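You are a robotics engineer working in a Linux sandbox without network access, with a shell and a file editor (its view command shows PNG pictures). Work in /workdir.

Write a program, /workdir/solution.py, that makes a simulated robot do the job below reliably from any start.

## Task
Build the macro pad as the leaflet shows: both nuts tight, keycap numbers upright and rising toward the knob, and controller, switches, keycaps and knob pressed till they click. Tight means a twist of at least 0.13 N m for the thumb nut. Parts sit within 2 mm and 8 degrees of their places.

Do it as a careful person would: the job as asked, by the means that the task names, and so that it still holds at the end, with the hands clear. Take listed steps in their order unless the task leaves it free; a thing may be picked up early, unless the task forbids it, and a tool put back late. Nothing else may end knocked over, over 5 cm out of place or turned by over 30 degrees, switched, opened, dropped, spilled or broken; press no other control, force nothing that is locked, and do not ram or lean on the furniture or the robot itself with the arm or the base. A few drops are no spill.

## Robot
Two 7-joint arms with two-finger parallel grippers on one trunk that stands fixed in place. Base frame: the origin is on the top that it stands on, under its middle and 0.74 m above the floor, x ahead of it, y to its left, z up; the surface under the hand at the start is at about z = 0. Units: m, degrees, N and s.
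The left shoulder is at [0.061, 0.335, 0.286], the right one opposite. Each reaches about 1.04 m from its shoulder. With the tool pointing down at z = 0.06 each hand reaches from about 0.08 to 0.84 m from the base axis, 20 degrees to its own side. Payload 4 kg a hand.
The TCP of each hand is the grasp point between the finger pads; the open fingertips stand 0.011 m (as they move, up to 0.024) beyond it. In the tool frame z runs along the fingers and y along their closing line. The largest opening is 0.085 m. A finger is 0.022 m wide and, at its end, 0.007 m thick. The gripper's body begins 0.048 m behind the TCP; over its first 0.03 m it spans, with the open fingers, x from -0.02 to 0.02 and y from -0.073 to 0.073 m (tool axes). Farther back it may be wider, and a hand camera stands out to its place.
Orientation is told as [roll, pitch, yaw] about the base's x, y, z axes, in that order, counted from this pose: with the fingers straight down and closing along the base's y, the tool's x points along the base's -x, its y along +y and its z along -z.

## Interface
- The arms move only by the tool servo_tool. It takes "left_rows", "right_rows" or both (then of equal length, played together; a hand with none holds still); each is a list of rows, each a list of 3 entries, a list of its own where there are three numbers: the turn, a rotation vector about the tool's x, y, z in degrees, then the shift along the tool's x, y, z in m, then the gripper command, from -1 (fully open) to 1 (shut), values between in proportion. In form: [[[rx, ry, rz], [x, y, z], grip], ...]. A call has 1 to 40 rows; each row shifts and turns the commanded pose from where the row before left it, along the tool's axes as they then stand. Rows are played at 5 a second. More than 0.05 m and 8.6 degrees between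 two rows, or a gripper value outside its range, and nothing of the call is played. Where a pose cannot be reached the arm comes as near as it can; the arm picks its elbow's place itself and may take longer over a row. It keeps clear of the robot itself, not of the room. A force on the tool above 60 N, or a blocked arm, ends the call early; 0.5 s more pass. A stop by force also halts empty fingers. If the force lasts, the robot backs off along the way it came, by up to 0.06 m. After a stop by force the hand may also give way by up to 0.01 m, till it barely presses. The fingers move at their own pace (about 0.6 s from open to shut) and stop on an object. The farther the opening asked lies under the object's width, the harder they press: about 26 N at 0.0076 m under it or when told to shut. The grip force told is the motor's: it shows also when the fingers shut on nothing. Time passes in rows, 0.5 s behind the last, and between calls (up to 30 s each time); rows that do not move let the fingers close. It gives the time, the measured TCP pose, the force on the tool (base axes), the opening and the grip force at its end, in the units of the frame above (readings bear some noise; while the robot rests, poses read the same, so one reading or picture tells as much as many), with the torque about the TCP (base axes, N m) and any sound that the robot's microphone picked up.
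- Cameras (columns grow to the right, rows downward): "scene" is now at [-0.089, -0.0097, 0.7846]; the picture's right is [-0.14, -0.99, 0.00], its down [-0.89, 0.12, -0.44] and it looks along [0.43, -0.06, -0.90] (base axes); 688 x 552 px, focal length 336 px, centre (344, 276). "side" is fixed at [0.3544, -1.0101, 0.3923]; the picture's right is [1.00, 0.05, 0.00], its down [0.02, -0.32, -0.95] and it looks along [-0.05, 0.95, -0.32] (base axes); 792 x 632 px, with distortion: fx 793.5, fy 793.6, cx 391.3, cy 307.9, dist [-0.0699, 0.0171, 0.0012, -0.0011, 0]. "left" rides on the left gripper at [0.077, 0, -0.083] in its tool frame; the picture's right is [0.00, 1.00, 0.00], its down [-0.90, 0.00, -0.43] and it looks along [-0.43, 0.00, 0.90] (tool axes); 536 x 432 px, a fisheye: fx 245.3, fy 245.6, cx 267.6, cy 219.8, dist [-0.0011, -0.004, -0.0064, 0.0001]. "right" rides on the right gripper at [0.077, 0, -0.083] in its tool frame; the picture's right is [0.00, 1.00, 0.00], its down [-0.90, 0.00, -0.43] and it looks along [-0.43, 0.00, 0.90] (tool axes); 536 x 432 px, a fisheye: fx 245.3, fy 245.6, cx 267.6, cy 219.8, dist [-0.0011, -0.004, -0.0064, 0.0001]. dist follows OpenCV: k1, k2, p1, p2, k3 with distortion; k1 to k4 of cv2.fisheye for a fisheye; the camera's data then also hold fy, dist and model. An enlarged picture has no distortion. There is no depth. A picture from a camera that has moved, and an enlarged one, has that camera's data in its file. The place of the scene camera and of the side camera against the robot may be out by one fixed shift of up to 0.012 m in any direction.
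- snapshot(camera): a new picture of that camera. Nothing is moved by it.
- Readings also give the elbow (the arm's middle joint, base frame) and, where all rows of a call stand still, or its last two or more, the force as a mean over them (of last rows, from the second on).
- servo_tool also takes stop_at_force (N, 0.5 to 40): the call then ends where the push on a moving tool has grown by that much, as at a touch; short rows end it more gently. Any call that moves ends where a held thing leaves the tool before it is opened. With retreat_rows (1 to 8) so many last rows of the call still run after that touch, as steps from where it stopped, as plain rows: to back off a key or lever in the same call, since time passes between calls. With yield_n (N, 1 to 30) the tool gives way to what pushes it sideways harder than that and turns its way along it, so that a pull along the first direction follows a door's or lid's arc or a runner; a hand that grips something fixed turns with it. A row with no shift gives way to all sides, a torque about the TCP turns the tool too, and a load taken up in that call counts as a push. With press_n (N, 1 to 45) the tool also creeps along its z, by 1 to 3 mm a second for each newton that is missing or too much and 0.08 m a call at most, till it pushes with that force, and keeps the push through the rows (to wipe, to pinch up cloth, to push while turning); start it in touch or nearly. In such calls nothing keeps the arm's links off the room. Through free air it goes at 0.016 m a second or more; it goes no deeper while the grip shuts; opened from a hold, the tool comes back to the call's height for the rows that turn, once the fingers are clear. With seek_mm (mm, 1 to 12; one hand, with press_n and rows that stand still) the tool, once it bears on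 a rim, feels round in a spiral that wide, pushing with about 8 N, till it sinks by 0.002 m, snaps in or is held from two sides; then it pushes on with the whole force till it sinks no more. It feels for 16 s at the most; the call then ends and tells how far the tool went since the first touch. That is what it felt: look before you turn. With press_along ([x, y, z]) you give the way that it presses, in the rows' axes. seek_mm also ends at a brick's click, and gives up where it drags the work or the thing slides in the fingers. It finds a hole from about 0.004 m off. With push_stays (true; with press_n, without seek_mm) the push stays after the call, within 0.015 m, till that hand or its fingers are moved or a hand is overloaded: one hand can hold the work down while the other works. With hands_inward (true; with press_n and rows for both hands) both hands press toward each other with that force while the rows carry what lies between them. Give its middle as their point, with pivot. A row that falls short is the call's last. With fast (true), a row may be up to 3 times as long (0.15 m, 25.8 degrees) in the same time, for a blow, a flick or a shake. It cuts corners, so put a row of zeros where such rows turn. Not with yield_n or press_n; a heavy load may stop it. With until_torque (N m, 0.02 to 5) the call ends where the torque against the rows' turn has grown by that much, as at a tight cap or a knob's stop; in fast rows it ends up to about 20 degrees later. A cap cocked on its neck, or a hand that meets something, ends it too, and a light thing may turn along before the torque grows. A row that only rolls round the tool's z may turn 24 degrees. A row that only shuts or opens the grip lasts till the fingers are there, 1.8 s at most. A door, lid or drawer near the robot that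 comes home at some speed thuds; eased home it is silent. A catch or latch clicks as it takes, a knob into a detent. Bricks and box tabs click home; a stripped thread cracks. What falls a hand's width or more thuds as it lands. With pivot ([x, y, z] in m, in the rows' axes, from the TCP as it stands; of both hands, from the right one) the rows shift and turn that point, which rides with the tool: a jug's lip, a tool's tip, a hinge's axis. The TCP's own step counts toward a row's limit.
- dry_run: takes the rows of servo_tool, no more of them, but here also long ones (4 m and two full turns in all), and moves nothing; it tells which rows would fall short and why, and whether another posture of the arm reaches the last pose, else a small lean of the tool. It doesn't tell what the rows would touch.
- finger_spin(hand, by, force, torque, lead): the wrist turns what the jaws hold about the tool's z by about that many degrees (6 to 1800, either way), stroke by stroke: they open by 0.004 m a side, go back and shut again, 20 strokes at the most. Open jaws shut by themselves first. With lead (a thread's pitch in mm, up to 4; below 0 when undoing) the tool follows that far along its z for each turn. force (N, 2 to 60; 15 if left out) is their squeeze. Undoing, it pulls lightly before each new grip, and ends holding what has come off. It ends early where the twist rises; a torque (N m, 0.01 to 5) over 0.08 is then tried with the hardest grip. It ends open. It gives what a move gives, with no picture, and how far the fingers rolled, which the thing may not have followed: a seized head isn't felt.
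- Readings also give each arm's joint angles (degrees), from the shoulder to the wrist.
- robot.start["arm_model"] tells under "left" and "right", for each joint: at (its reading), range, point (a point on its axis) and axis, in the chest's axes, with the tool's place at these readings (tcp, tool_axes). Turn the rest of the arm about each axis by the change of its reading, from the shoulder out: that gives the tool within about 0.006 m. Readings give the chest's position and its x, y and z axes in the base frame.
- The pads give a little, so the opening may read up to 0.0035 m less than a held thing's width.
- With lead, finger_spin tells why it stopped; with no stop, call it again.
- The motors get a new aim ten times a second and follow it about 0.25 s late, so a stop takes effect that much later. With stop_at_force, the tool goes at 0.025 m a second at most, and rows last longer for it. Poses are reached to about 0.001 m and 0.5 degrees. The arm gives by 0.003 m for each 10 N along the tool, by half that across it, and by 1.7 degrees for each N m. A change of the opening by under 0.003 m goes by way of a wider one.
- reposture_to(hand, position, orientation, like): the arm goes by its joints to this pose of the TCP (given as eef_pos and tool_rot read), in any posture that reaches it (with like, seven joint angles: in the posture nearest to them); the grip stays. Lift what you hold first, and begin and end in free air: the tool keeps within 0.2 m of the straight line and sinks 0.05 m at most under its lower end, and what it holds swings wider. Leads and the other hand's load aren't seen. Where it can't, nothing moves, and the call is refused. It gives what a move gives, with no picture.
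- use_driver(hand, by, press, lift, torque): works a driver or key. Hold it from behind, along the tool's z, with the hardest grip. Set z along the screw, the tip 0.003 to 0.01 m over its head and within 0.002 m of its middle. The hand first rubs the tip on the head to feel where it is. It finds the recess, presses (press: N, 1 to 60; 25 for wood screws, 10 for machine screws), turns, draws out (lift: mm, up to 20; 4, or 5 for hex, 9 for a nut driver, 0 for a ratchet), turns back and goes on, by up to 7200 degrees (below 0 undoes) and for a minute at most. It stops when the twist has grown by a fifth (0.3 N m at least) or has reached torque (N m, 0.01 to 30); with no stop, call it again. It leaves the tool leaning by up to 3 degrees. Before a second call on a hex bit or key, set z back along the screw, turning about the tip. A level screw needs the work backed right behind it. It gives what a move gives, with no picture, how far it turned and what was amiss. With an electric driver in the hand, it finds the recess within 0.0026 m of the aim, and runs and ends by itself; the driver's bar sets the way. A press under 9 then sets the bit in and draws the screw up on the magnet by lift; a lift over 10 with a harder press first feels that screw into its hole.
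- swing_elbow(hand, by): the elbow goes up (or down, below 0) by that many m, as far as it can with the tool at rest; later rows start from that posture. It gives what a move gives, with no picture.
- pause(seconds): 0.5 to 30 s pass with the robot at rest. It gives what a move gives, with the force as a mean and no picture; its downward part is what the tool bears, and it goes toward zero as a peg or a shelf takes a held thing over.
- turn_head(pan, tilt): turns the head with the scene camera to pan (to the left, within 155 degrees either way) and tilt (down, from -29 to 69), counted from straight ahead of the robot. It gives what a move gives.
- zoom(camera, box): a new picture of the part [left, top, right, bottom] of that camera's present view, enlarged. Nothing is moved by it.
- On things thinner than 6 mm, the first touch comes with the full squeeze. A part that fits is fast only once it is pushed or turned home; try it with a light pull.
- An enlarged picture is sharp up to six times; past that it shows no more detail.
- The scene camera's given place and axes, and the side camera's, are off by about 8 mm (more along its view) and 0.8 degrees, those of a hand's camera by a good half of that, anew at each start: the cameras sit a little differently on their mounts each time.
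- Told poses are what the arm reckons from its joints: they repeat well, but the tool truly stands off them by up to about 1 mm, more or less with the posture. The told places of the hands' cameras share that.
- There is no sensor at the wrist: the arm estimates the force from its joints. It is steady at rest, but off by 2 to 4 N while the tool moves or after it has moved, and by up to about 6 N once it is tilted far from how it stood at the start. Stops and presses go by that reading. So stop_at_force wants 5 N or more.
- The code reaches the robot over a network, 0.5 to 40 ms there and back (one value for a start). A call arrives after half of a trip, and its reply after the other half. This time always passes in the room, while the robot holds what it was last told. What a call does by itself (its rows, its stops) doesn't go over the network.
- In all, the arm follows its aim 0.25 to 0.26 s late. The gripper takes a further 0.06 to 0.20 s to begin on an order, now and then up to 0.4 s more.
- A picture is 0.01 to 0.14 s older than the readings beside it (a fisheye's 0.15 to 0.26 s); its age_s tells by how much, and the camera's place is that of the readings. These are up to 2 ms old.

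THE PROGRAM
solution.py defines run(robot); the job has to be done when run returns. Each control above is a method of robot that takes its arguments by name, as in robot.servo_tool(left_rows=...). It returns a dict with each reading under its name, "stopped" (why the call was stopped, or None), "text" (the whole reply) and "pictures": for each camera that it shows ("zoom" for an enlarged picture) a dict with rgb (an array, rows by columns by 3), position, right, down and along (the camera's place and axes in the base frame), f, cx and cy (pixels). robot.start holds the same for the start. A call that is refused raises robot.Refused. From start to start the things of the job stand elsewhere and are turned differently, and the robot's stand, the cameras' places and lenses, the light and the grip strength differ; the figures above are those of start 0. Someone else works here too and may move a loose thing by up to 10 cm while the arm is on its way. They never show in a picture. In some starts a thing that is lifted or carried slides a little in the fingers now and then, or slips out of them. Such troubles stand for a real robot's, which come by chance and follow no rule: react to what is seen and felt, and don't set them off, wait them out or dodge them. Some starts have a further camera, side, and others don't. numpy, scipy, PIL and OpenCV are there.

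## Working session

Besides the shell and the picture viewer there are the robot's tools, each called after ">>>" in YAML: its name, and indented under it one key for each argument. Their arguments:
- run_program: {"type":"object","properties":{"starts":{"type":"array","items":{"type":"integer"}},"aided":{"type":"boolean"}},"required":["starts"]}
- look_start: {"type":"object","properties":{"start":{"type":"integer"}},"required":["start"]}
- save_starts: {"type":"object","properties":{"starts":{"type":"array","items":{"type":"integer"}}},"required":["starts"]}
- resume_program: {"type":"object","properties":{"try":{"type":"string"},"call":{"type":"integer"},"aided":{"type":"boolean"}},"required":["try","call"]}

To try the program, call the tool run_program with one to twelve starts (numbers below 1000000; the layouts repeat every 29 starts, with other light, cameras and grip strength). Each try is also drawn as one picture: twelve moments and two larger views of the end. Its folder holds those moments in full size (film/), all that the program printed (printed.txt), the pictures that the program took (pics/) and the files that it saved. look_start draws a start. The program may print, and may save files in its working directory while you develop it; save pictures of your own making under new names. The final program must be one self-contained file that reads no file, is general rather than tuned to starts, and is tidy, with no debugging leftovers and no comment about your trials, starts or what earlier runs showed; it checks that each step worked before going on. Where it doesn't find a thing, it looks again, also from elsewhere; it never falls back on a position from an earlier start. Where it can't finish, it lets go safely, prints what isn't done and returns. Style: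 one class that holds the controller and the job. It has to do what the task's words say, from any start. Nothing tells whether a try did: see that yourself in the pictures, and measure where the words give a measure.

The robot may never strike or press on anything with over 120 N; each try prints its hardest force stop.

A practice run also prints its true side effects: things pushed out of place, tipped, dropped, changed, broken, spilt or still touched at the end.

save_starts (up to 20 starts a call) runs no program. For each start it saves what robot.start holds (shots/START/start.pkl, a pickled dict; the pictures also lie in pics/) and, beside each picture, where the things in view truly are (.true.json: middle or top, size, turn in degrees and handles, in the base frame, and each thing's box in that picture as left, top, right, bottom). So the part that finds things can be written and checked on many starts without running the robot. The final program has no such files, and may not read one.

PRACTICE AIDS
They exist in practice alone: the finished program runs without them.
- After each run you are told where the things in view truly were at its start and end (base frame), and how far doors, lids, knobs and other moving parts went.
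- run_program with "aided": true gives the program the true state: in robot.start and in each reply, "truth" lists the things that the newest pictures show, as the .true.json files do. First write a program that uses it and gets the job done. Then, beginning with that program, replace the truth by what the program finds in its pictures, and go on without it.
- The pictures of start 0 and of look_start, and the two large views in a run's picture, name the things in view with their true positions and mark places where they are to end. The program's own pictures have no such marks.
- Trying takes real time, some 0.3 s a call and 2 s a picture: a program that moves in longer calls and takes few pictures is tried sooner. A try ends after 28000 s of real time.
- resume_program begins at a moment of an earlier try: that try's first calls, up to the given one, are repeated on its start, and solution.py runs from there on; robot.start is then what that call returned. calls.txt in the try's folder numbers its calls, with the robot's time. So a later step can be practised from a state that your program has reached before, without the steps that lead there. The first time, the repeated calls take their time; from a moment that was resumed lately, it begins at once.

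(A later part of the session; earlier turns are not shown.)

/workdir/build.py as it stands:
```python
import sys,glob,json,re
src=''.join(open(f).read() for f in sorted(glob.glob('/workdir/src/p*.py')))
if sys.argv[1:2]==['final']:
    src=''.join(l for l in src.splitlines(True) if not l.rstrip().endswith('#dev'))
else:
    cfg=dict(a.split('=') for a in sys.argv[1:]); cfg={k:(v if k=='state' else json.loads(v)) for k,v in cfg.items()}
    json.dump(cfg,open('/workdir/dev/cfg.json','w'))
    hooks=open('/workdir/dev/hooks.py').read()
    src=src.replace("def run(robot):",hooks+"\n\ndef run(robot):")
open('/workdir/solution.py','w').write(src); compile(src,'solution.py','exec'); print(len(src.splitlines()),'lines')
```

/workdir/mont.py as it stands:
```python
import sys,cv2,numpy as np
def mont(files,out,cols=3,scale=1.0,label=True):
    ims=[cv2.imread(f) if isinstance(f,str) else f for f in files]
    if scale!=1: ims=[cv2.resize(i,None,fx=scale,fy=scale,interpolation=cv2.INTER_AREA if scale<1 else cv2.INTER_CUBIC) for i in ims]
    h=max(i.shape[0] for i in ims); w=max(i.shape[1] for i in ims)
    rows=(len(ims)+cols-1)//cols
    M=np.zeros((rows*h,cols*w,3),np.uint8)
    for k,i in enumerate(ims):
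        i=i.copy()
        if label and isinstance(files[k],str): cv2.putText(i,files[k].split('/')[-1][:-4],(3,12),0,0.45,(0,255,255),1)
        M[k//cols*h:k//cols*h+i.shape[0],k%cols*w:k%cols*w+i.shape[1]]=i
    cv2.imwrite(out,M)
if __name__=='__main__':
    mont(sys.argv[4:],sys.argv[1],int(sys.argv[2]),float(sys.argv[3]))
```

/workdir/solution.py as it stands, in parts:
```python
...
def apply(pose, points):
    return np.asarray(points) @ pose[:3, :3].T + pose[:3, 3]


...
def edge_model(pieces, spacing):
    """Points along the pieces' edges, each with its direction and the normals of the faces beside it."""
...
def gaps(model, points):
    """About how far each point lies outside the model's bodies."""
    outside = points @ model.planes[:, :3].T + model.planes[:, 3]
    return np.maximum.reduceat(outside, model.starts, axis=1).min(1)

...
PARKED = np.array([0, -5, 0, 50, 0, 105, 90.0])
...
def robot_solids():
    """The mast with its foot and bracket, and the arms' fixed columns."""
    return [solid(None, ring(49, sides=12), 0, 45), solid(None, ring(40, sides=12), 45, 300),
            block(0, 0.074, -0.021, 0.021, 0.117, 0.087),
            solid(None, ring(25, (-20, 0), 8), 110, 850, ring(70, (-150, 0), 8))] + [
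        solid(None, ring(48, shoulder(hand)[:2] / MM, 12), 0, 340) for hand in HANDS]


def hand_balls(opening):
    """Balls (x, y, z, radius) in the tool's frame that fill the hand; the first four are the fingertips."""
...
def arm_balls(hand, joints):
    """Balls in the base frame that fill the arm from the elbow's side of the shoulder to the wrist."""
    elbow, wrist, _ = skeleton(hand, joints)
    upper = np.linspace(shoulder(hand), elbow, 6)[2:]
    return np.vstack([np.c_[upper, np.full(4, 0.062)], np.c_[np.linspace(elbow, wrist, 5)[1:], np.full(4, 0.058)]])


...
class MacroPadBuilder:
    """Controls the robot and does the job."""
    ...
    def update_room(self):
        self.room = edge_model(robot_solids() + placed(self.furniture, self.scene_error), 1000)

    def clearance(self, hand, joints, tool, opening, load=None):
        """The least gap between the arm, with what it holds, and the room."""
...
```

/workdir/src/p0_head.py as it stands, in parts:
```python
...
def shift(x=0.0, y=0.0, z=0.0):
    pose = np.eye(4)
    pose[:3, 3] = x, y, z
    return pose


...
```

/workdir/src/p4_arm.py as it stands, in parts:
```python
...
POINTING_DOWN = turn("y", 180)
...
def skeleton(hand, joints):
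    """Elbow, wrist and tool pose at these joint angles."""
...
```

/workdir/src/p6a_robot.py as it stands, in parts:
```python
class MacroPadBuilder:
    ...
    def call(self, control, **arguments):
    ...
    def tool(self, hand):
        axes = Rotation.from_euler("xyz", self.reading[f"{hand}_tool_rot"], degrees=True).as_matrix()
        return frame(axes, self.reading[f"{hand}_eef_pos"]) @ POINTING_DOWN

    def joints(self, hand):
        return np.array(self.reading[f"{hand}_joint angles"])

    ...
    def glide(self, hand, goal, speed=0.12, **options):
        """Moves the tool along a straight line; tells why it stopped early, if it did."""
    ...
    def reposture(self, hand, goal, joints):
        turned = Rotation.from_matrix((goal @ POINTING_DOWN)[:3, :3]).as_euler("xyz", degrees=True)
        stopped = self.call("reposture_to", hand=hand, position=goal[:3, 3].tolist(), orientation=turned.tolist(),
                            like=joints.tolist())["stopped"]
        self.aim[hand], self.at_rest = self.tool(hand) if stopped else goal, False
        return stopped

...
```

```bash
cd /workdir; grep -v '_pad\|refused\|no path\| via \|_held\| down \| shut ' runs/019_start2/log.txt | cut -c1-140 | sed -n '6,100p'; cat >> dev/exp.py <<'EOF'
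def exp7(b):
    hand='left'; b.opening[hand]=0
    def tr(tag,dq):
        q0=b.joints(hand); q=q0+dq
        try:
            b.reposture(hand,skeleton(hand,q)[2],q); print(tag,'ok',np.round(q0),np.round(b.joints(hand)))
            try: b.reposture(hand,skeleton(hand,q0)[2],q0)
            except b.robot.Refused as e: print('  back refused')
        except b.robot.Refused as e: print(tag,'refused',np.round(q0),dq,str(e)[:200])
    print(b.tool(hand)[:3,3])
    for k in range(2):
        tr('q7',[0,0,0,0,0,0,15]); tr('q2',[0,-6,0,0,0,0,0]); tr('q4',[0,0,0,-8,0,0,0]); tr('q6',[0,0,0,0,0,10,0]); tr('q6',[0,-5,0,0,0,30,0]); tr('q5',[0,0,0,0,-40,0,40])
        tr('big',np.array([62,31,0,108,4,40,21])-b.joints(hand))
        b.glide(hand,shift(0.05,0,0.03)@b.aim[hand]); print(b.tool(hand)[:3,3])
EOF
python3 build.py state=/workdir/runs/016_start2/state_678.pkl exp=7 call=694 save=false
```

```text
c709 t986 r348 709_switch 0.768 0.666 0.736 [189.3 -65.3 8.7] yaw -61.7 tilt 30.5
c709 t986 r348 grasp left (0 28.294 30) 0.002 0.782 0.229 1.068 0.008 [95 41 0 97 28 62 -141]
c713 t992 r353 713_close 0.688 [188.7 -64.9 8.0] yaw -61.8 tilt 31.1
c721 t1000 r361 seating 0.362 0.002 0.018 [60 31 0 107 0 42 -153] 179.056
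c734 t1012 r375 set in None [0.19 -0.19 2.22] (1.000 -0.100 0.400)
c736 t1013 r378 off [-0.69 0.13 2.38] 1.209 0.091
c741 t1019 r384 TEXT servo_tool (heard: snap)
c741 t1019 r384 press 18 -0.763 (-1.600 1.600 12.900)
c743 t1021 r386 ===== 9 switch
c747 t1024 r391 747_switch 0.794 0.660 0.731 [200.2 102.5 8.9] yaw -39.1 tilt 31.1
c747 t1024 r391 grasp left (0 50.939 21) -0.002 0.292 1.821 2.048 0.019 [81 26 0 125 22 46 -150]
c751 t1029 r397 751_close 0.688 [199.9 102.8 8.2] yaw -39.2 tilt 31.1
c759 t1037 r405 seating 0.137 0.004 0.022 [62 27 0 117 2 26 -157] 170.329
c769 t1046 r420 set in None [-0.06 0.17 3.60] (-0.300 0.200 1.300)
c771 t1047 r423 off [-0.46 -0.09 3.72] 0.434 0.064
c779 t1055 r432 TEXT servo_tool (heard: snap)
c779 t1055 r432 press 18 0.415 (-1.200 1.700 13.600)
c781 t1056 r434 ===== 10 switch
c785 t1060 r441 785_switch 0.823 0.665 0.716 [352.3 228.5 8.6] yaw -40.4 tilt 31.0
c785 t1060 r441 grasp left (0 49.557 31) 0.002 0.780 0.215 1.742 0.008 [79 30 30 133 32 31 -130]
c789 t1068 r448 789_close 0.694 [351.5 228.8 8.1] yaw -40.6 tilt 31.2
c800 t1077 r460 seating 0.699 0.004 0.010 [62 36 0 98 -2 49 27] 177.142
c813 t1097 r488 set in None [0.10 0.14 4.80] (-0.200 -0.600 0.800)
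c815 t1098 r492 off [0.12 -0.09 4.70] 0.818 0.975
c823 t1106 r502 TEXT servo_tool (heard: snap)
c823 t1106 r502 press 18 -0.708 (-0.700 3.100 11.900)
c825 t1107 r504 ===== 11 keycap F1
c830 t1117 r514 830_keycapF1 0.716 0.550 0.538 [326.5 -302.5 -2.2] yaw 23.1 tilt 1.9
c830 t1117 r514 rivals (0.550 -0.010 -0.027 -0.027 -0.026 -0.001)
c830 t1117 r514 legend 0.591 [326.5 -302.5 -2.2] yaw -66.9 tilt 1.9
c830 t1117 r514 grasp left (0 -156.925 0) 0.000 0.635 0.005 0.760 0.019 [67 64 0 37 0 79 90]
c835 t1129 r526 835_keycapF1 0.699 0.513 0.544 [325.5 -302.0 7.4] yaw 23.1 tilt 175.0
c835 t1129 r526 rivals (0.513 -0.023 -0.043 -0.043 -0.042 -0.017)
c835 t1129 r526 grasp right (0 113.089 0) 0.000 0.383 3.631 4.346 0.019 [-27 21 -41 136 27 31 77]
c839 t1137 r532 839_close 0.337 [325.3 -301.0 3.0] yaw 22.5 tilt 176.0
c844 t1142 r540 844_keycapF1 0.768 0.499 0.544 [325.6 -301.5 8.3] yaw 22.0 tilt 169.9
c844 t1142 r540 rivals (0.499 -0.028 -0.049 -0.049 -0.048 -0.024)
c844 t1142 r540 grasp right (90 22.449 0) 0.000 0.477 3.984 4.716 0.019 [39 21 41 136 -27 31 47]
c848 t1150 r548 848_close 0.399 [326.3 -301.4 2.7] yaw 23.9 tilt 170.2
c869 t1186 r611 869_keycapF1 0.632 0.497 0.521 [448.5 -85.3 -2.1] yaw 31.3 tilt 2.5
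c869 t1186 r611 rivals (0.497 -0.021 -0.044 -0.044 -0.044 -0.021)
c869 t1186 r611 legend 0.473 [448.5 -85.3 -2.1] yaw 31.3 tilt 2.5
c869 t1186 r612 grasp right (90 31.368 2) 0.000 0.635 0.015 0.855 0.008 [32 33 -0 104 0 41 -1]
c873 t1192 r618 873_close 0.601 [448.2 -85.0 -1.5] yaw 31.0 tilt 3.2
c880 t1199 r628 seating 0.302 0.002 0.025 [62 28 -0 115 3 35 -152] 177.139
c890 t1214 r657 set in None [-0.42 0.29 1.90] (1.600 0.000 -0.300)
c892 t1215 r661 off [-0.24 0.22 1.60] 0.402 0.124
c899 t1222 r672 TEXT servo_tool (heard: snap)
c899 t1222 r672 press 18 -0.299 (0.200 -2.400 11.300)
c901 t1224 r674 ===== 12 keycap F2
c905 t1228 r681 905_keycapF2 0.604 0.476 0.573 [384.9 -303.2 -1.1] yaw 6.5 tilt 0.8
c905 t1228 r681 rivals (-0.089 0.476 -0.006 -0.129 -0.129 -0.126)
c905 t1228 r681 legend 0.586 [384.9 -303.2 -1.1] yaw 6.5 tilt 0.8
c905 t1228 r681 grasp right (90 186.535 -1) -0.002 0.660 0.184 0.785 0.019 [31 25 35 127 -26 34 -151]
c909 t1234 r689 909_close 0.564 [385.6 -304.6 -0.3] yaw 6.1 tilt 0.8
c916 t1241 r700 seating 0.350 0.002 0.023 [63 29 -0 112 7 41 25] 174.863
c928 t1259 r733 set in None [0.22 -0.16 1.57] (2.100 -0.500 1.000)
c930 t1260 r738 off [4.03 0.28 -1.27] 53.833 1.755
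c945 t1287 r783 945_keycapF2 0.722 0.346 0.455 [444.2 -75.8 8.5] yaw 29.3 tilt 176.7
c945 t1287 r783 rivals (-0.104 0.346 -0.136 -0.188 -0.188 -0.187)
c945 t1287 r783 grasp right (0 119.306 0) 0.000 0.480 3.641 4.276 0.007 [34 35 -0 100 0 45 86]
c949 t1294 r791 949_close 0.287 [444.4 -77.5 3.4] yaw 29.0 tilt 176.4
c954 t1297 r797 954_keycapF2 0.613 0.424 0.492 [444.6 -77.4 -1.5] yaw 28.9 tilt 2.1
c954 t1297 r797 rivals (-0.087 0.424 -0.081 -0.153 -0.153 -0.152)
c954 t1297 r797 legend 0.593 [444.6 -77.4 -1.5] yaw -61.1 tilt 2.1
c954 t1297 r797 grasp right (90 118.894 2) -0.002 0.633 0.162 0.801 0.006 [31 34 -0 101 -3 45 90]
c958 t1301 r802 958_close 0.542 [444.3 -76.8 1.2] yaw -60.8 tilt 1.8
c965 t1308 r811 seating 0.120 0.002 0.026 [62 27 -0 116 5 37 27] 176.800
c974 t1318 r828 set in None [0.23 -0.15 1.65] (0.500 0.500 1.500)
c976 t1319 r832 off [0.00 0.00 1.63] 1.885 0.577
c983 t1330 r846 TEXT servo_tool (heard: snap)
c983 t1330 r846 press 18 -0.450 (0.500 -1.700 11.300)
c985 t1332 r849 ===== 13 keycap F3
1708 lines
```

>>> resume_program:
  try: "019_start2"
  call: 694

```text
start 2: the program ran to its end; ended at 877 s after 48 calls; force stops 0; side effects: pad switch0 is still touched; picture: runs/020_start2/film.png
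truly, at the start (base frame, m): macro pad base middle [0.269, -0.031, 0.017], turned -89.0 degrees; circuit board middle [0.39, 0.079, 0.023], turned -90.0 degrees; switch plate middle [0.353, -0.165, 0.014], turned -90.0 degrees; thumb nut middle [0.38, -0.402, 0.006], turned 149.0 degrees; thumb nut middle [0.094, -0.075, 0.006], turned -163.0 degrees; blue controller middle [0.203, 0.372, 0.006], turned -133.0 degrees; key switch middle [0.131, -0.124, 0.008], turned -101.0 degrees; key switch middle [0.2, 0.103, 0.008], turned 51.0 degrees; key switch middle [0.352, 0.229, 0.008], turned 49.0 degrees; key switch middle [0.162, 0.139, 0.008], turned 2.0 degrees; key switch middle [0.169, -0.035, 0.008], turned 113.0 degrees; key switch middle [0.199, 0.051, 0.008], turned 45.0 degrees; red keycap middle [0.326, -0.303, 0.006], turned -67.0 degrees; orange keycap middle [0.385, -0.305, 0.006], turned 6.0 degrees; yellow keycap middle [0.193, -0.358, 0.006], turned -113.0 degrees; green keycap middle [0.463, -0.342, 0.006], turned -71.0 degrees
truly, at the end (base frame, m): macro pad base middle [0.266, -0.026, 0.017], turned -87.0 degrees; circuit board middle [0.266, -0.026, 0.029], turned -87.0 degrees; switch plate middle [0.266, -0.026, 0.022], turned -87.0 degrees; thumb nut middle [0.274, -0.102, 0.03], turned -177.0 degrees; thumb nut middle [0.267, 0.05, 0.03], turned -153.0 degrees; blue controller middle [0.261, 0.086, 0.026], turned -87.0 degrees; key switch middle [0.263, -0.019, 0.274], turned -103.0 degrees; key switch middle [0.2, 0.103, 0.008], turned 51.0 degrees; key switch middle [0.352, 0.229, 0.008], turned 49.0 degrees; key switch middle [0.258, 0.021, 0.026], turned -87.0 degrees; key switch middle [0.263, 0.002, 0.026], turned -87.0 degrees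; key switch middle [0.269, -0.017, 0.026], turned -86.0 degrees; red keycap middle [0.326, -0.303, 0.006], turned -67.0 degrees; orange keycap middle [0.385, -0.305, 0.006], turned 6.0 degrees; yellow keycap middle [0.193, -0.358, 0.006], turned -113.0 degrees; green keycap middle [0.463, -0.342, 0.006], turned -71.0 degrees
[ 0.1392 -0.0888  0.1   ]
q7 ok [ 68.  26.   0. 134.  70. -18. -39.] [ 67.  26.  -0. 134.  72. -17. -26.]
q2 ok [ 67.  26.   0. 134.  70. -18. -39.] [ 66.  20.  -1. 134.  71. -18. -39.]
q4 ok [ 68.  26.   1. 135.  70. -19. -38.] [ 64.  26.  -3. 126.  71. -17. -38.]
q6 ok [ 68.  26.   2. 135.  70. -19. -38.] [ 68.  26.   2. 135.  68.  -9. -36.]
q6 ok [ 67.  26.   2. 135.  69. -19. -37.] [ 67.  21.   2. 135.  69.  10. -36.]
q5 ok [ 68.  26.   3. 135.  70. -20. -37.] [ 67.  26.   1. 135.  31. -19.   3.]
big refused [ 66.  26.   1. 135.  71. -19. -38.] [ -4.5   5.3  -0.9 -26.9 -66.6  58.7  58.7] it found no way there; nothing moved
[ 0.1962 -0.0874  0.1318]
q7 ok [ 58.  22.   1. 129. 103. -22. -64.] [ 58.  22.   1. 129. 105. -22. -51.]
q2 ok [ 57.  22.   0. 129. 103. -21. -63.] [ 57.  16.   0. 129. 104. -22. -64.]
q4 ok [ 57.  22.  -0. 129. 103. -21. -63.] [ 57.  22.  -0. 121. 104. -21. -64.]
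q6 ok [ 56.  22.  -1. 129. 103. -21. -63.] [ 57.  22.   0. 129. 101. -11. -61.]
q6 ok [ 56.  22.  -2. 129. 103. -21. -63.] [ 58.  17.   1. 129. 101.   8. -61.]
q5 ok [ 55.  22.  -3. 129. 103. -20. -62.] [ 53.  22.  -4. 129.  63. -20. -23.]
big refused [ 54.  22.  -3. 129. 102. -20. -62.] [  8.    8.7   3.4 -21.3 -98.4  59.9  83.1] it found no way there; nothing moved
[ 0.2517 -0.0861  0.1643]
Cannot go on: the left arm finds no way to its parking place.
Not fitted: switch, switch, switch, keycap F1, keycap F2, keycap F3, keycap F4, keycap F5, keycap F6, knob.
```

```bash
cd /workdir; grep 'refused\|via' runs/020_start2/log.txt | cut -c1-120 | head -12; cat > dev/t_path2.py <<'EOF'
import sys,pickle,glob
exec(open('/workdir/solution.py').read())
np.set_printoptions(precision=3,suppress=True,linewidth=170)
d=pickle.load(open('runs/016_start2/state_678.pkl','rb'))
b=MacroPadBuilder.__new__(MacroPadBuilder); vars(b).update(d); b.update_room()
hand='left'
def met(a,c,tag):
    qs=np.linspace(a,c,21); T=[skeleton(hand,q)[2] for q in qs]; P=np.array([t[:3,3] for t in T]); L=np.linspace(P[0],P[-1],21)
    dev1=np.linalg.norm(P-L,axis=1).max(); dev2=max(np.linalg.norm(p-np.linspace(P[0],P[-1],50),axis=1).min() for p in P)
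    print(tag,'end',P[-1],'dev %.3f seg %.3f'%(dev1,dev2),'sink %.3f'%(min(P[0,2],P[-1,2])-P[:,2].min()),'minz %.3f'%P[:,2].min(),'gap %.3f'%min(b.clearance(hand,q,t,0.015) for q,t in zip(qs,T)),'maxx %.3f'%P[:,0].max(),'tilt',round(min(map(tilt,T))),round(max(map(tilt,T))))
s=[68,26,0,134,70,-18,-39]
for c in ([62,31,0,108,4,40,21],[76,21,-4,129,39,13,7],[55,13,-13,141,55,5,15],[81,21,5,59,30,17,-91],[73,24,15,123,29,2,168]): met(s,c,'ref')
for c in ([67,21,2,135,69,10,-36],[67,26,1,135,31,-19,3],[64,26,-3,126,71,-17,-38]): met(s,c,'ok ')
met([54,22,-3,129,102,-20,-62],PARKED,'ref')
s=[62,22,-7,133,89,-14,-58]
for c in ([64,23,-3,115,36,43,-15],[59,11,-6,126,62,23,-15],[53,26,-7,124,18,59,1],[77,5,10,94,6,89,-29],[61,26,-7,124,27,58,11]): met(s,c,'ref')
met(PARKED,[67,64,0,37,0,79,90],'?')
EOF
python3 dev/t_path2.py
```

```text
c722 t873 r0 via [23 -6 0 79 52 49 16]
c722 t873 r0 refused [53 21 4 122 120 -29 -75] [0 -5 0 50 0 105 90] it found no way there; nothing moved
c722 t873 r0 via [29 -3 4 77 56 43 29]
c722 t873 r1 refused [53 21 4 122 120 -29 -75] [0 -5 0 50 0 105 90] it found no way there; nothing moved
c722 t873 r1 via [37 -3 3 76 53 45 7]
c722 t873 r1 refused [53 21 4 122 120 -29 -75] [0 -5 0 50 0 105 90] it found no way there; nothing moved
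c722 t873 r1 via [42 -11 -7 80 48 76 67]
c722 t873 r1 refused [53 21 4 122 120 -29 -75] [0 -5 0 50 0 105 90] it found no way there; nothing moved
c722 t873 r1 via [49 -6 11 91 16 64 36]
c722 t873 r1 refused [53 21 4 122 120 -29 -75] [0 -5 0 50 0 105 90] it found no way there; nothing moved
c723 t874 r3 via [22 -5 4 78 55 55 29]
c723 t874 r3 refused [53 14 9 122 130 -36 -84] [0 -5 0 50 0 105 90] it found no way there; nothing moved
ref end [ 0.274 -0.042  0.1  ] dev 0.089 seg 0.050 sink 0.004 minz 0.096 gap 0.019 maxx 0.306 tilt 149 177
ref end [ 0.172 -0.068  0.118] dev 0.020 seg 0.019 sink 0.000 minz 0.103 gap 0.019 maxx 0.175 tilt 149 159
ref end [0.208 0.007 0.13 ] dev 0.010 seg 0.010 sink 0.000 minz 0.103 gap 0.011 maxx 0.208 tilt 149 157
ref end [ 0.272 -0.406  0.71 ] dev 0.126 seg 0.125 sink 0.000 minz 0.103 gap 0.019 maxx 0.289 tilt 94 149
ref end [ 0.335 -0.094  0.15 ] dev 0.023 seg 0.018 sink 0.000 minz 0.103 gap 0.017 maxx 0.335 tilt 147 149
ok  end [0.269 0.003 0.106] dev 0.010 seg 0.010 sink 0.007 minz 0.097 gap 0.014 maxx 0.269 tilt 149 158
ok  end [ 0.202 -0.114  0.118] dev 0.006 seg 0.006 sink 0.000 minz 0.103 gap 0.019 maxx 0.202 tilt 144 149
ok  end [ 0.175 -0.162  0.141] dev 0.002 seg 0.002 sink 0.000 minz 0.103 gap 0.019 maxx 0.175 tilt 142 149
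ref end [0.4   0.33  0.659] dev 0.372 seg 0.322 sink 0.000 minz 0.138 gap 0.021 maxx 0.650 tilt 120 150
ref end [0.329 0.011 0.155] dev 0.077 seg 0.067 sink 0.000 minz 0.124 gap 0.030 maxx 0.336 tilt 150 157
ref end [ 0.345 -0.03   0.22 ] dev 0.034 seg 0.033 sink 0.000 minz 0.124 gap 0.031 maxx 0.345 tilt 144 150
ref end [0.227 0.193 0.124] dev 0.131 seg 0.131 sink 0.024 minz 0.100 gap 0.027 maxx 0.312 tilt 150 161
ref end [0.208 0.062 0.352] dev 0.198 seg 0.194 sink 0.000 minz 0.124 gap 0.031 maxx 0.364 tilt 142 170
ref end [0.248 0.168 0.127] dev 0.109 seg 0.109 sink 0.020 minz 0.104 gap 0.026 maxx 0.301 tilt 149 158
? end [ 0.328 -0.302  0.101] dev 0.197 seg 0.190 sink 0.000 minz 0.101 gap 0.007 maxx 0.552 tilt 150 180
```

```bash
cd /workdir; cat >> dev/exp.py <<'EOF'
def exp8(b):
    hand='left'; b.opening[hand]=0; home=b.joints(hand); out=[]
    def go(q,like=True):
        T=skeleton(hand,q)[2]; e=Rotation.from_matrix((T@POINTING_DOWN)[:3,:3]).as_euler('xyz',degrees=True).tolist()
        try:
            b.call('reposture_to',hand=hand,position=T[:3,3].tolist(),orientation=e,**({'like':q.tolist()} if like else {})); return True
        except b.robot.Refused as e: return False
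    goal=np.array([62,31,0,108,4,40,21.])
    for name,q in [(f's{s}',home+s*(goal-home)) for s in (0.2,0.35,0.5,0.65,0.8)]+[('a',home+[0,-8,0,0,0,55,0]),('b',home+[0,0,0,0,0,0,80]),('c',home+[0,0,0,0,-66,0,60]),('d',home+[-30,-10,0,0,0,0,0]),('e',home+[0,-8,0,0,-30,30,0]),('f',home+[0,-8,0,0,0,30,45]),('g',home+[0,0,0,-26,0,0,0])]:
        t0=b.reading['t']; q0=b.joints(hand); ok=go(q); print(name,ok,np.round(q0),np.round(q),np.round(b.joints(hand)),round(b.reading['t']-t0,1))
        if ok and not go(home): print('   back refused')
    print('nolike',go(goal,False),np.round(b.joints(hand)))
    raise SystemExit
EOF
python3 build.py state=/workdir/runs/016_start2/state_678.pkl exp=8 call=694 save=false
```

```text
1708 lines
```

>>> resume_program:
  try: "019_start2"
  call: 694

```text
start 2: the program ran to its end; ended at 878 s after 21 calls; force stops 0; side effects: pad switch0 is still touched; picture: runs/021_start2/film.png
truly, at the start (base frame, m): macro pad base middle [0.269, -0.031, 0.017], turned -89.0 degrees; circuit board middle [0.39, 0.079, 0.023], turned -90.0 degrees; switch plate middle [0.353, -0.165, 0.014], turned -90.0 degrees; thumb nut middle [0.38, -0.402, 0.006], turned 149.0 degrees; thumb nut middle [0.094, -0.075, 0.006], turned -163.0 degrees; blue controller middle [0.203, 0.372, 0.006], turned -133.0 degrees; key switch middle [0.131, -0.124, 0.008], turned -101.0 degrees; key switch middle [0.2, 0.103, 0.008], turned 51.0 degrees; key switch middle [0.352, 0.229, 0.008], turned 49.0 degrees; key switch middle [0.162, 0.139, 0.008], turned 2.0 degrees; key switch middle [0.169, -0.035, 0.008], turned 113.0 degrees; key switch middle [0.199, 0.051, 0.008], turned 45.0 degrees; red keycap middle [0.326, -0.303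, 0.006], turned -67.0 degrees; orange keycap middle [0.385, -0.305, 0.006], turned 6.0 degrees; yellow keycap middle [0.193, -0.358, 0.006], turned -113.0 degrees; green keycap middle [0.463, -0.342, 0.006], turned -71.0 degrees
truly, at the end (base frame, m): macro pad base middle [0.266, -0.026, 0.017], turned -87.0 degrees; circuit board middle [0.266, -0.026, 0.029], turned -87.0 degrees; switch plate middle [0.266, -0.026, 0.022], turned -87.0 degrees; thumb nut middle [0.274, -0.102, 0.03], turned -177.0 degrees; thumb nut middle [0.267, 0.05, 0.03], turned -153.0 degrees; blue controller middle [0.261, 0.086, 0.026], turned -87.0 degrees; key switch middle [0.274, -0.04, 0.079], turned -87.0 degrees; key switch middle [0.2, 0.103, 0.008], turned 51.0 degrees; key switch middle [0.352, 0.229, 0.008], turned 49.0 degrees; key switch middle [0.258, 0.021, 0.026], turned -87.0 degrees; key switch middle [0.263, 0.002, 0.026], turned -87.0 degrees; key switch middle [0.269, -0.017, 0.026], turned -86.0 degrees; red keycap middle [0.326, -0.303, 0.006], turned -67.0 degrees; orange keycap middle [0.385, -0.305, 0.006], turned 6.0 degrees; yellow keycap middle [0.193, -0.358, 0.006], turned -113.0 degrees; green keycap middle [0.463, -0.342, 0.006], turned -71.0 degrees
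s0.2 True [ 68.  26.   0. 134.  70. -18. -39.] [ 67.  27.   0. 129.  57.  -6. -27.] [ 66.  27.  -0. 129.  54.  -6. -24.] 1.7
s0.35 True [ 67.  26.   0. 135.  70. -17. -39.] [ 66.  28.   0. 125.  47.   3. -18.] [ 65.  28.  -0. 125.  52.   3. -23.] 1.9
s0.5 True [ 67.  26.   0. 134.  71. -17. -40.] [ 65.  28.   0. 121.  37.  11.  -9.] [ 64.  28.  -1. 121.  37.  11.  -9.] 3.8
s0.65 False [ 68.  26.   0. 134.  70. -17. -40.] [ 64.  29.   0. 117.  27.  20.  -0.] [ 68.  26.   0. 134.  70. -17. -40.] 0.0
s0.8 False [ 68.  26.   0. 134.  70. -17. -40.] [ 63.  30.   0. 113.  17.  28.   9.] [ 68.  26.   0. 134.  70. -17. -40.] 0.0
a True [ 68.  26.   0. 134.  70. -17. -40.] [ 68.  18.   0. 134.  70.  38. -39.] [ 68.  18.   1. 134.  70.  37. -39.] 3.4
b False [ 66.  26.  -1. 134.  72. -17. -40.] [ 68.  26.   0. 134.  70. -18.  41.] [ 66.  26.  -1. 134.  72. -17. -40.] 0.0
c True [ 66.  26.  -1. 134.  72. -17. -40.] [ 68.  26.   0. 134.   4. -18.  21.] [ 68.  26.   1. 134.   7. -18.  19.] 4.1
d True [ 67.  26.  -1. 134.  72. -17. -40.] [ 38.  16.   0. 134.  70. -18. -39.] [ 35.  16.  -2. 134.  70. -17. -39.] 2.1
e True [ 68.  26.   1. 135.  70. -18. -39.] [ 68.  18.   0. 134.  40.  12. -39.] [ 68.  18.   1. 134.  40.  13. -39.] 2.3
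f False [ 68.  26.   1. 135.  70. -18. -39.] [ 68.  18.   0. 134.  70.  12.   6.] [ 68.  26.   1. 135.  70. -18. -39.] 0.0
g True [ 68.  26.   1. 135.  70. -18. -39.] [ 68.  26.   0. 108.  70. -18. -39.] [ 65.  26.  -3. 108.  69. -16. -37.] 1.9
nolike True [ 100.   42.   58.  109.  137.  -52. -115.]
```

```bash
cd /workdir; cat > dev/t_path2.py <<'EOF'
import sys,pickle,glob
exec(open('/workdir/solution.py').read())
np.set_printoptions(precision=0,suppress=True,linewidth=200)
hand='left'; S=robot_solids(); names=['foot','mast','brk','pole','colL','colR']
def met(a,c,tag):
    rows=[]
    for q in np.linspace(a,c,9):
        T=skeleton(hand,q)[2]; balls=hand_balls(0.015); balls[:,:3]=apply(T,balls[:,:3]); arm=arm_balls(hand,q)
        g=[min(np.min(gaps(edge_model([s],1000),B[:,:3])-B[:,3]) for s in S[:4]) for B in (balls,arm)]
        rows.append(np.r_[g,np.min(gaps(edge_model(S[4:],1000),balls[:,:3])-balls[:,3]),T[2,3]]*1000)
    r=np.array(rows).T; print(tag,'hand-mast',r[0],'arm-mast',r[1],'cols',r[2][[0,4,8]])
home=np.array([68,26,0,134,70,-18,-39.]); goal=np.array([62,31,0,108,4,40,21.])
for name,q in [(f's{s}',home+s*(goal-home)) for s in (0.35,0.5,0.65,1)]+[('a ok',home+[0,-8,0,0,0,55,0]),('b REF',home+[0,0,0,0,0,0,80]),('c ok',home+[0,0,0,0,-66,0,60]),('d ok',home+[-30,-10,0,0,0,0,0]),('e ok',home+[0,-8,0,0,-30,30,0]),('f REF',home+[0,-8,0,0,0,30,45])]: met(home,q,name)
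s=[62,22,-7,133,89,-14,-58]
for c in ([64,23,-3,115,36,43,-15],[59,11,-6,126,62,23,-15]): met(s,c,'REF')
for c in ([23,-6,0,79,52,49,16],[42,-11,-7,80,48,76,67]): met([53,21,4,122,120,-29,-75],c,'REF')
EOF
python3 dev/t_path2.py
```

```text
s0.35 hand-mast [ 19.  25.  35.  50.  64.  78.  91. 103. 113.] arm-mast [82. 84. 86. 86. 87. 89. 91. 93. 95.] cols [160. 164. 193.]
s0.5 hand-mast [ 19.  27.  48.  68.  87. 104. 115. 117. 124.] arm-mast [ 82.  85.  86.  87.  90.  93.  96.  99. 102.] cols [160. 176. 216.]
s0.65 hand-mast [ 19.  32.  60.  85. 107. 116. 122. 131. 137.] arm-mast [ 82.  86.  87.  90.  94.  98. 102. 106. 110.] cols [160. 189. 231.]
s1 hand-mast [ 19.  48.  87. 115. 124. 136. 143. 146. 132.] arm-mast [ 82.  86.  90.  96. 102. 109. 116. 123. 130.] cols [160. 216. 230.]
a ok hand-mast [ 19.  27.  51.  76.  94. 108. 119. 124. 129.] arm-mast [82. 82. 82. 82. 82. 81. 81. 81. 81.] cols [160. 213. 192.]
b REF hand-mast [19. 12.  8. 12. 18. 24. 31. 28. 18.] arm-mast [82. 82. 82. 82. 82. 82. 82. 82. 82.] cols [160. 173. 168.]
c ok hand-mast [19. 27. 34. 41. 45. 51. 62. 74. 85.] arm-mast [82. 82. 82. 82. 82. 82. 82. 82. 82.] cols [160. 155. 178.]
d ok hand-mast [ 19.  29.  56.  83. 109. 134. 156. 173. 188.] arm-mast [ 82.  96. 111. 127. 144. 161. 177. 192. 203.] cols [160. 217. 216.]
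e ok hand-mast [19. 18. 33. 47. 59. 70. 79. 86. 91.] arm-mast [82. 82. 82. 82. 82. 81. 81. 81. 81.] cols [160. 198. 203.]
f REF hand-mast [19. 17. 32. 48. 64. 77. 81. 79. 78.] arm-mast [82. 82. 82. 82. 82. 81. 81. 81. 81.] cols [160. 193. 207.]
REF hand-mast [ 31.  45.  82. 111. 123. 130. 137. 142. 145.] arm-mast [ 84.  87.  89.  91.  94.  96.  99. 103. 110.] cols [165. 221. 262.]
REF hand-mast [ 31.  36.  60.  87. 112. 122. 129. 135. 140.] arm-mast [ 84.  87.  89.  91.  94.  96.  98. 101. 111.] cols [165. 196. 224.]
REF hand-mast [119. 218. 268. 300. 325. 340. 349. 392. 423.] arm-mast [169. 187. 202. 212. 221. 228. 233. 235. 236.] cols [224. 313. 367.]
REF hand-mast [119. 206. 234. 247. 257. 299. 323. 327. 309.] arm-mast [169. 172. 201. 209. 215. 223. 223. 212. 222.] cols [224. 301. 288.]
```

```bash
cd /workdir; sed -n '/===== 13/,$p' runs/019_start2/log.txt | cut -c1-130 | head -20;  grep 'c83[0-3] \|c92[0-9] \|c930 ' runs/019_start2/log.txt | cut -c1-150; cd runs/019_start2/dbg; python3 /workdir/mont.py /tmp/m.png 4 0.7 835_keycapF1.jpg 844_keycapF1.jpg 925_held.jpg 930_held.jpg; ls 92*jpg
```

```text
c985 t1332 r849 ===== 13 keycap F3
c986 t1340 r858 no path [1 -5 1 50 0 105 90] [76 65 0 31 0 84 74]
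c986 t1340 r859 no path [1 -5 1 50 0 105 90] [77 61 0 40 0 79 43]
c986 t1340 r860 no path [1 -5 1 50 0 105 90] [78 59 0 45 0 77 12]
c995 t1345 r871 no path [1 -5 1 50 0 105 90] [76 65 0 31 0 84 74]
c995 t1345 r871 no path [1 -5 1 50 0 105 90] [77 61 0 40 0 79 43]
c995 t1345 r872 no path [1 -5 1 50 0 105 90] [78 59 0 45 0 77 12]
c1009 t1375 r905 via [-47 -19 2 124 3 76 33]
c1013 t1388 r918 via [-76 -25 4 99 -2 97 157]
c830 t1117 r514 830_keycapF1 0.716 0.550 0.538 [326.5 -302.5 -2.2] yaw 23.1 tilt 1.9
c830 t1117 r514 rivals (0.550 -0.010 -0.027 -0.027 -0.026 -0.001)
c830 t1117 r514 legend 0.591 [326.5 -302.5 -2.2] yaw -66.9 tilt 1.9
c830 t1117 r514 grasp left (0 -156.925 0) 0.000 0.635 0.005 0.760 0.019 [67 64 0 37 0 79 90]
c831 t1123 r518 no path [1 -5 1 50 0 105 90] [67 64 0 37 0 79 90]
c923 t1255 r725 923_held 0.681 [-0.20 -0.31 -0.07] [1.30 -0.04 1.10] 0.017
c923 t1255 r725 923_pad 0.675 [-0.57 -1.36 0.09] [265.2 -26.1 -0.0] yaw -87.1 tilt 0.1
c928 t1259 r733 set in None [0.22 -0.16 1.57] (2.100 -0.500 1.000)
c930 t1260 r738 930_held 0.682 [-3.58 0.24 3.23] [-2.13 53.43 2.57] 0.017
c930 t1260 r738 off [4.03 0.28 -1.27] 53.833 1.755
923_held.jpg
923_pad.jpg[ WARN:0@0.011] global loadsave.cpp:275 findDecoder imread_('925_held.jpg'): can't open/read file: check file path/integrity
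Traceback (most recent call last):
  File "/workdir/mont.py", line 14, in <module>
    mont(sys.argv[4:],sys.argv[1],int(sys.argv[2]),float(sys.argv[3]))
    ~~~~^^^^^^^^^^^^^^^^^^^^^^^^^^^^^^^^^^^^^^^^^^^^^^^^^^^^^^^^^^^^^^
  File "/workdir/mont.py", line 4, in mont
    if scale!=1: ims=[cv2.resize(i,None,fx=scale,fy=scale,interpolation=cv2.INTER_AREA if scale<1 else cv2.INTER_CUBIC) for i in ims]
                      ~~~~~~~~~~^^^^^^^^^^^^^^^^^^^^^^^^^^^^^^^^^^^^^^^^^^^^^^^^^^^^^^^^^^^^^^^^^^^^^^^^^^^^^^^^^^^^^^^
cv2.error: OpenCV(4.12.0) /io/opencv/modules/imgproc/src/resize.cpp:4208: error: (-215:Assertion failed) !ssize.empty() in function 'resize'
```

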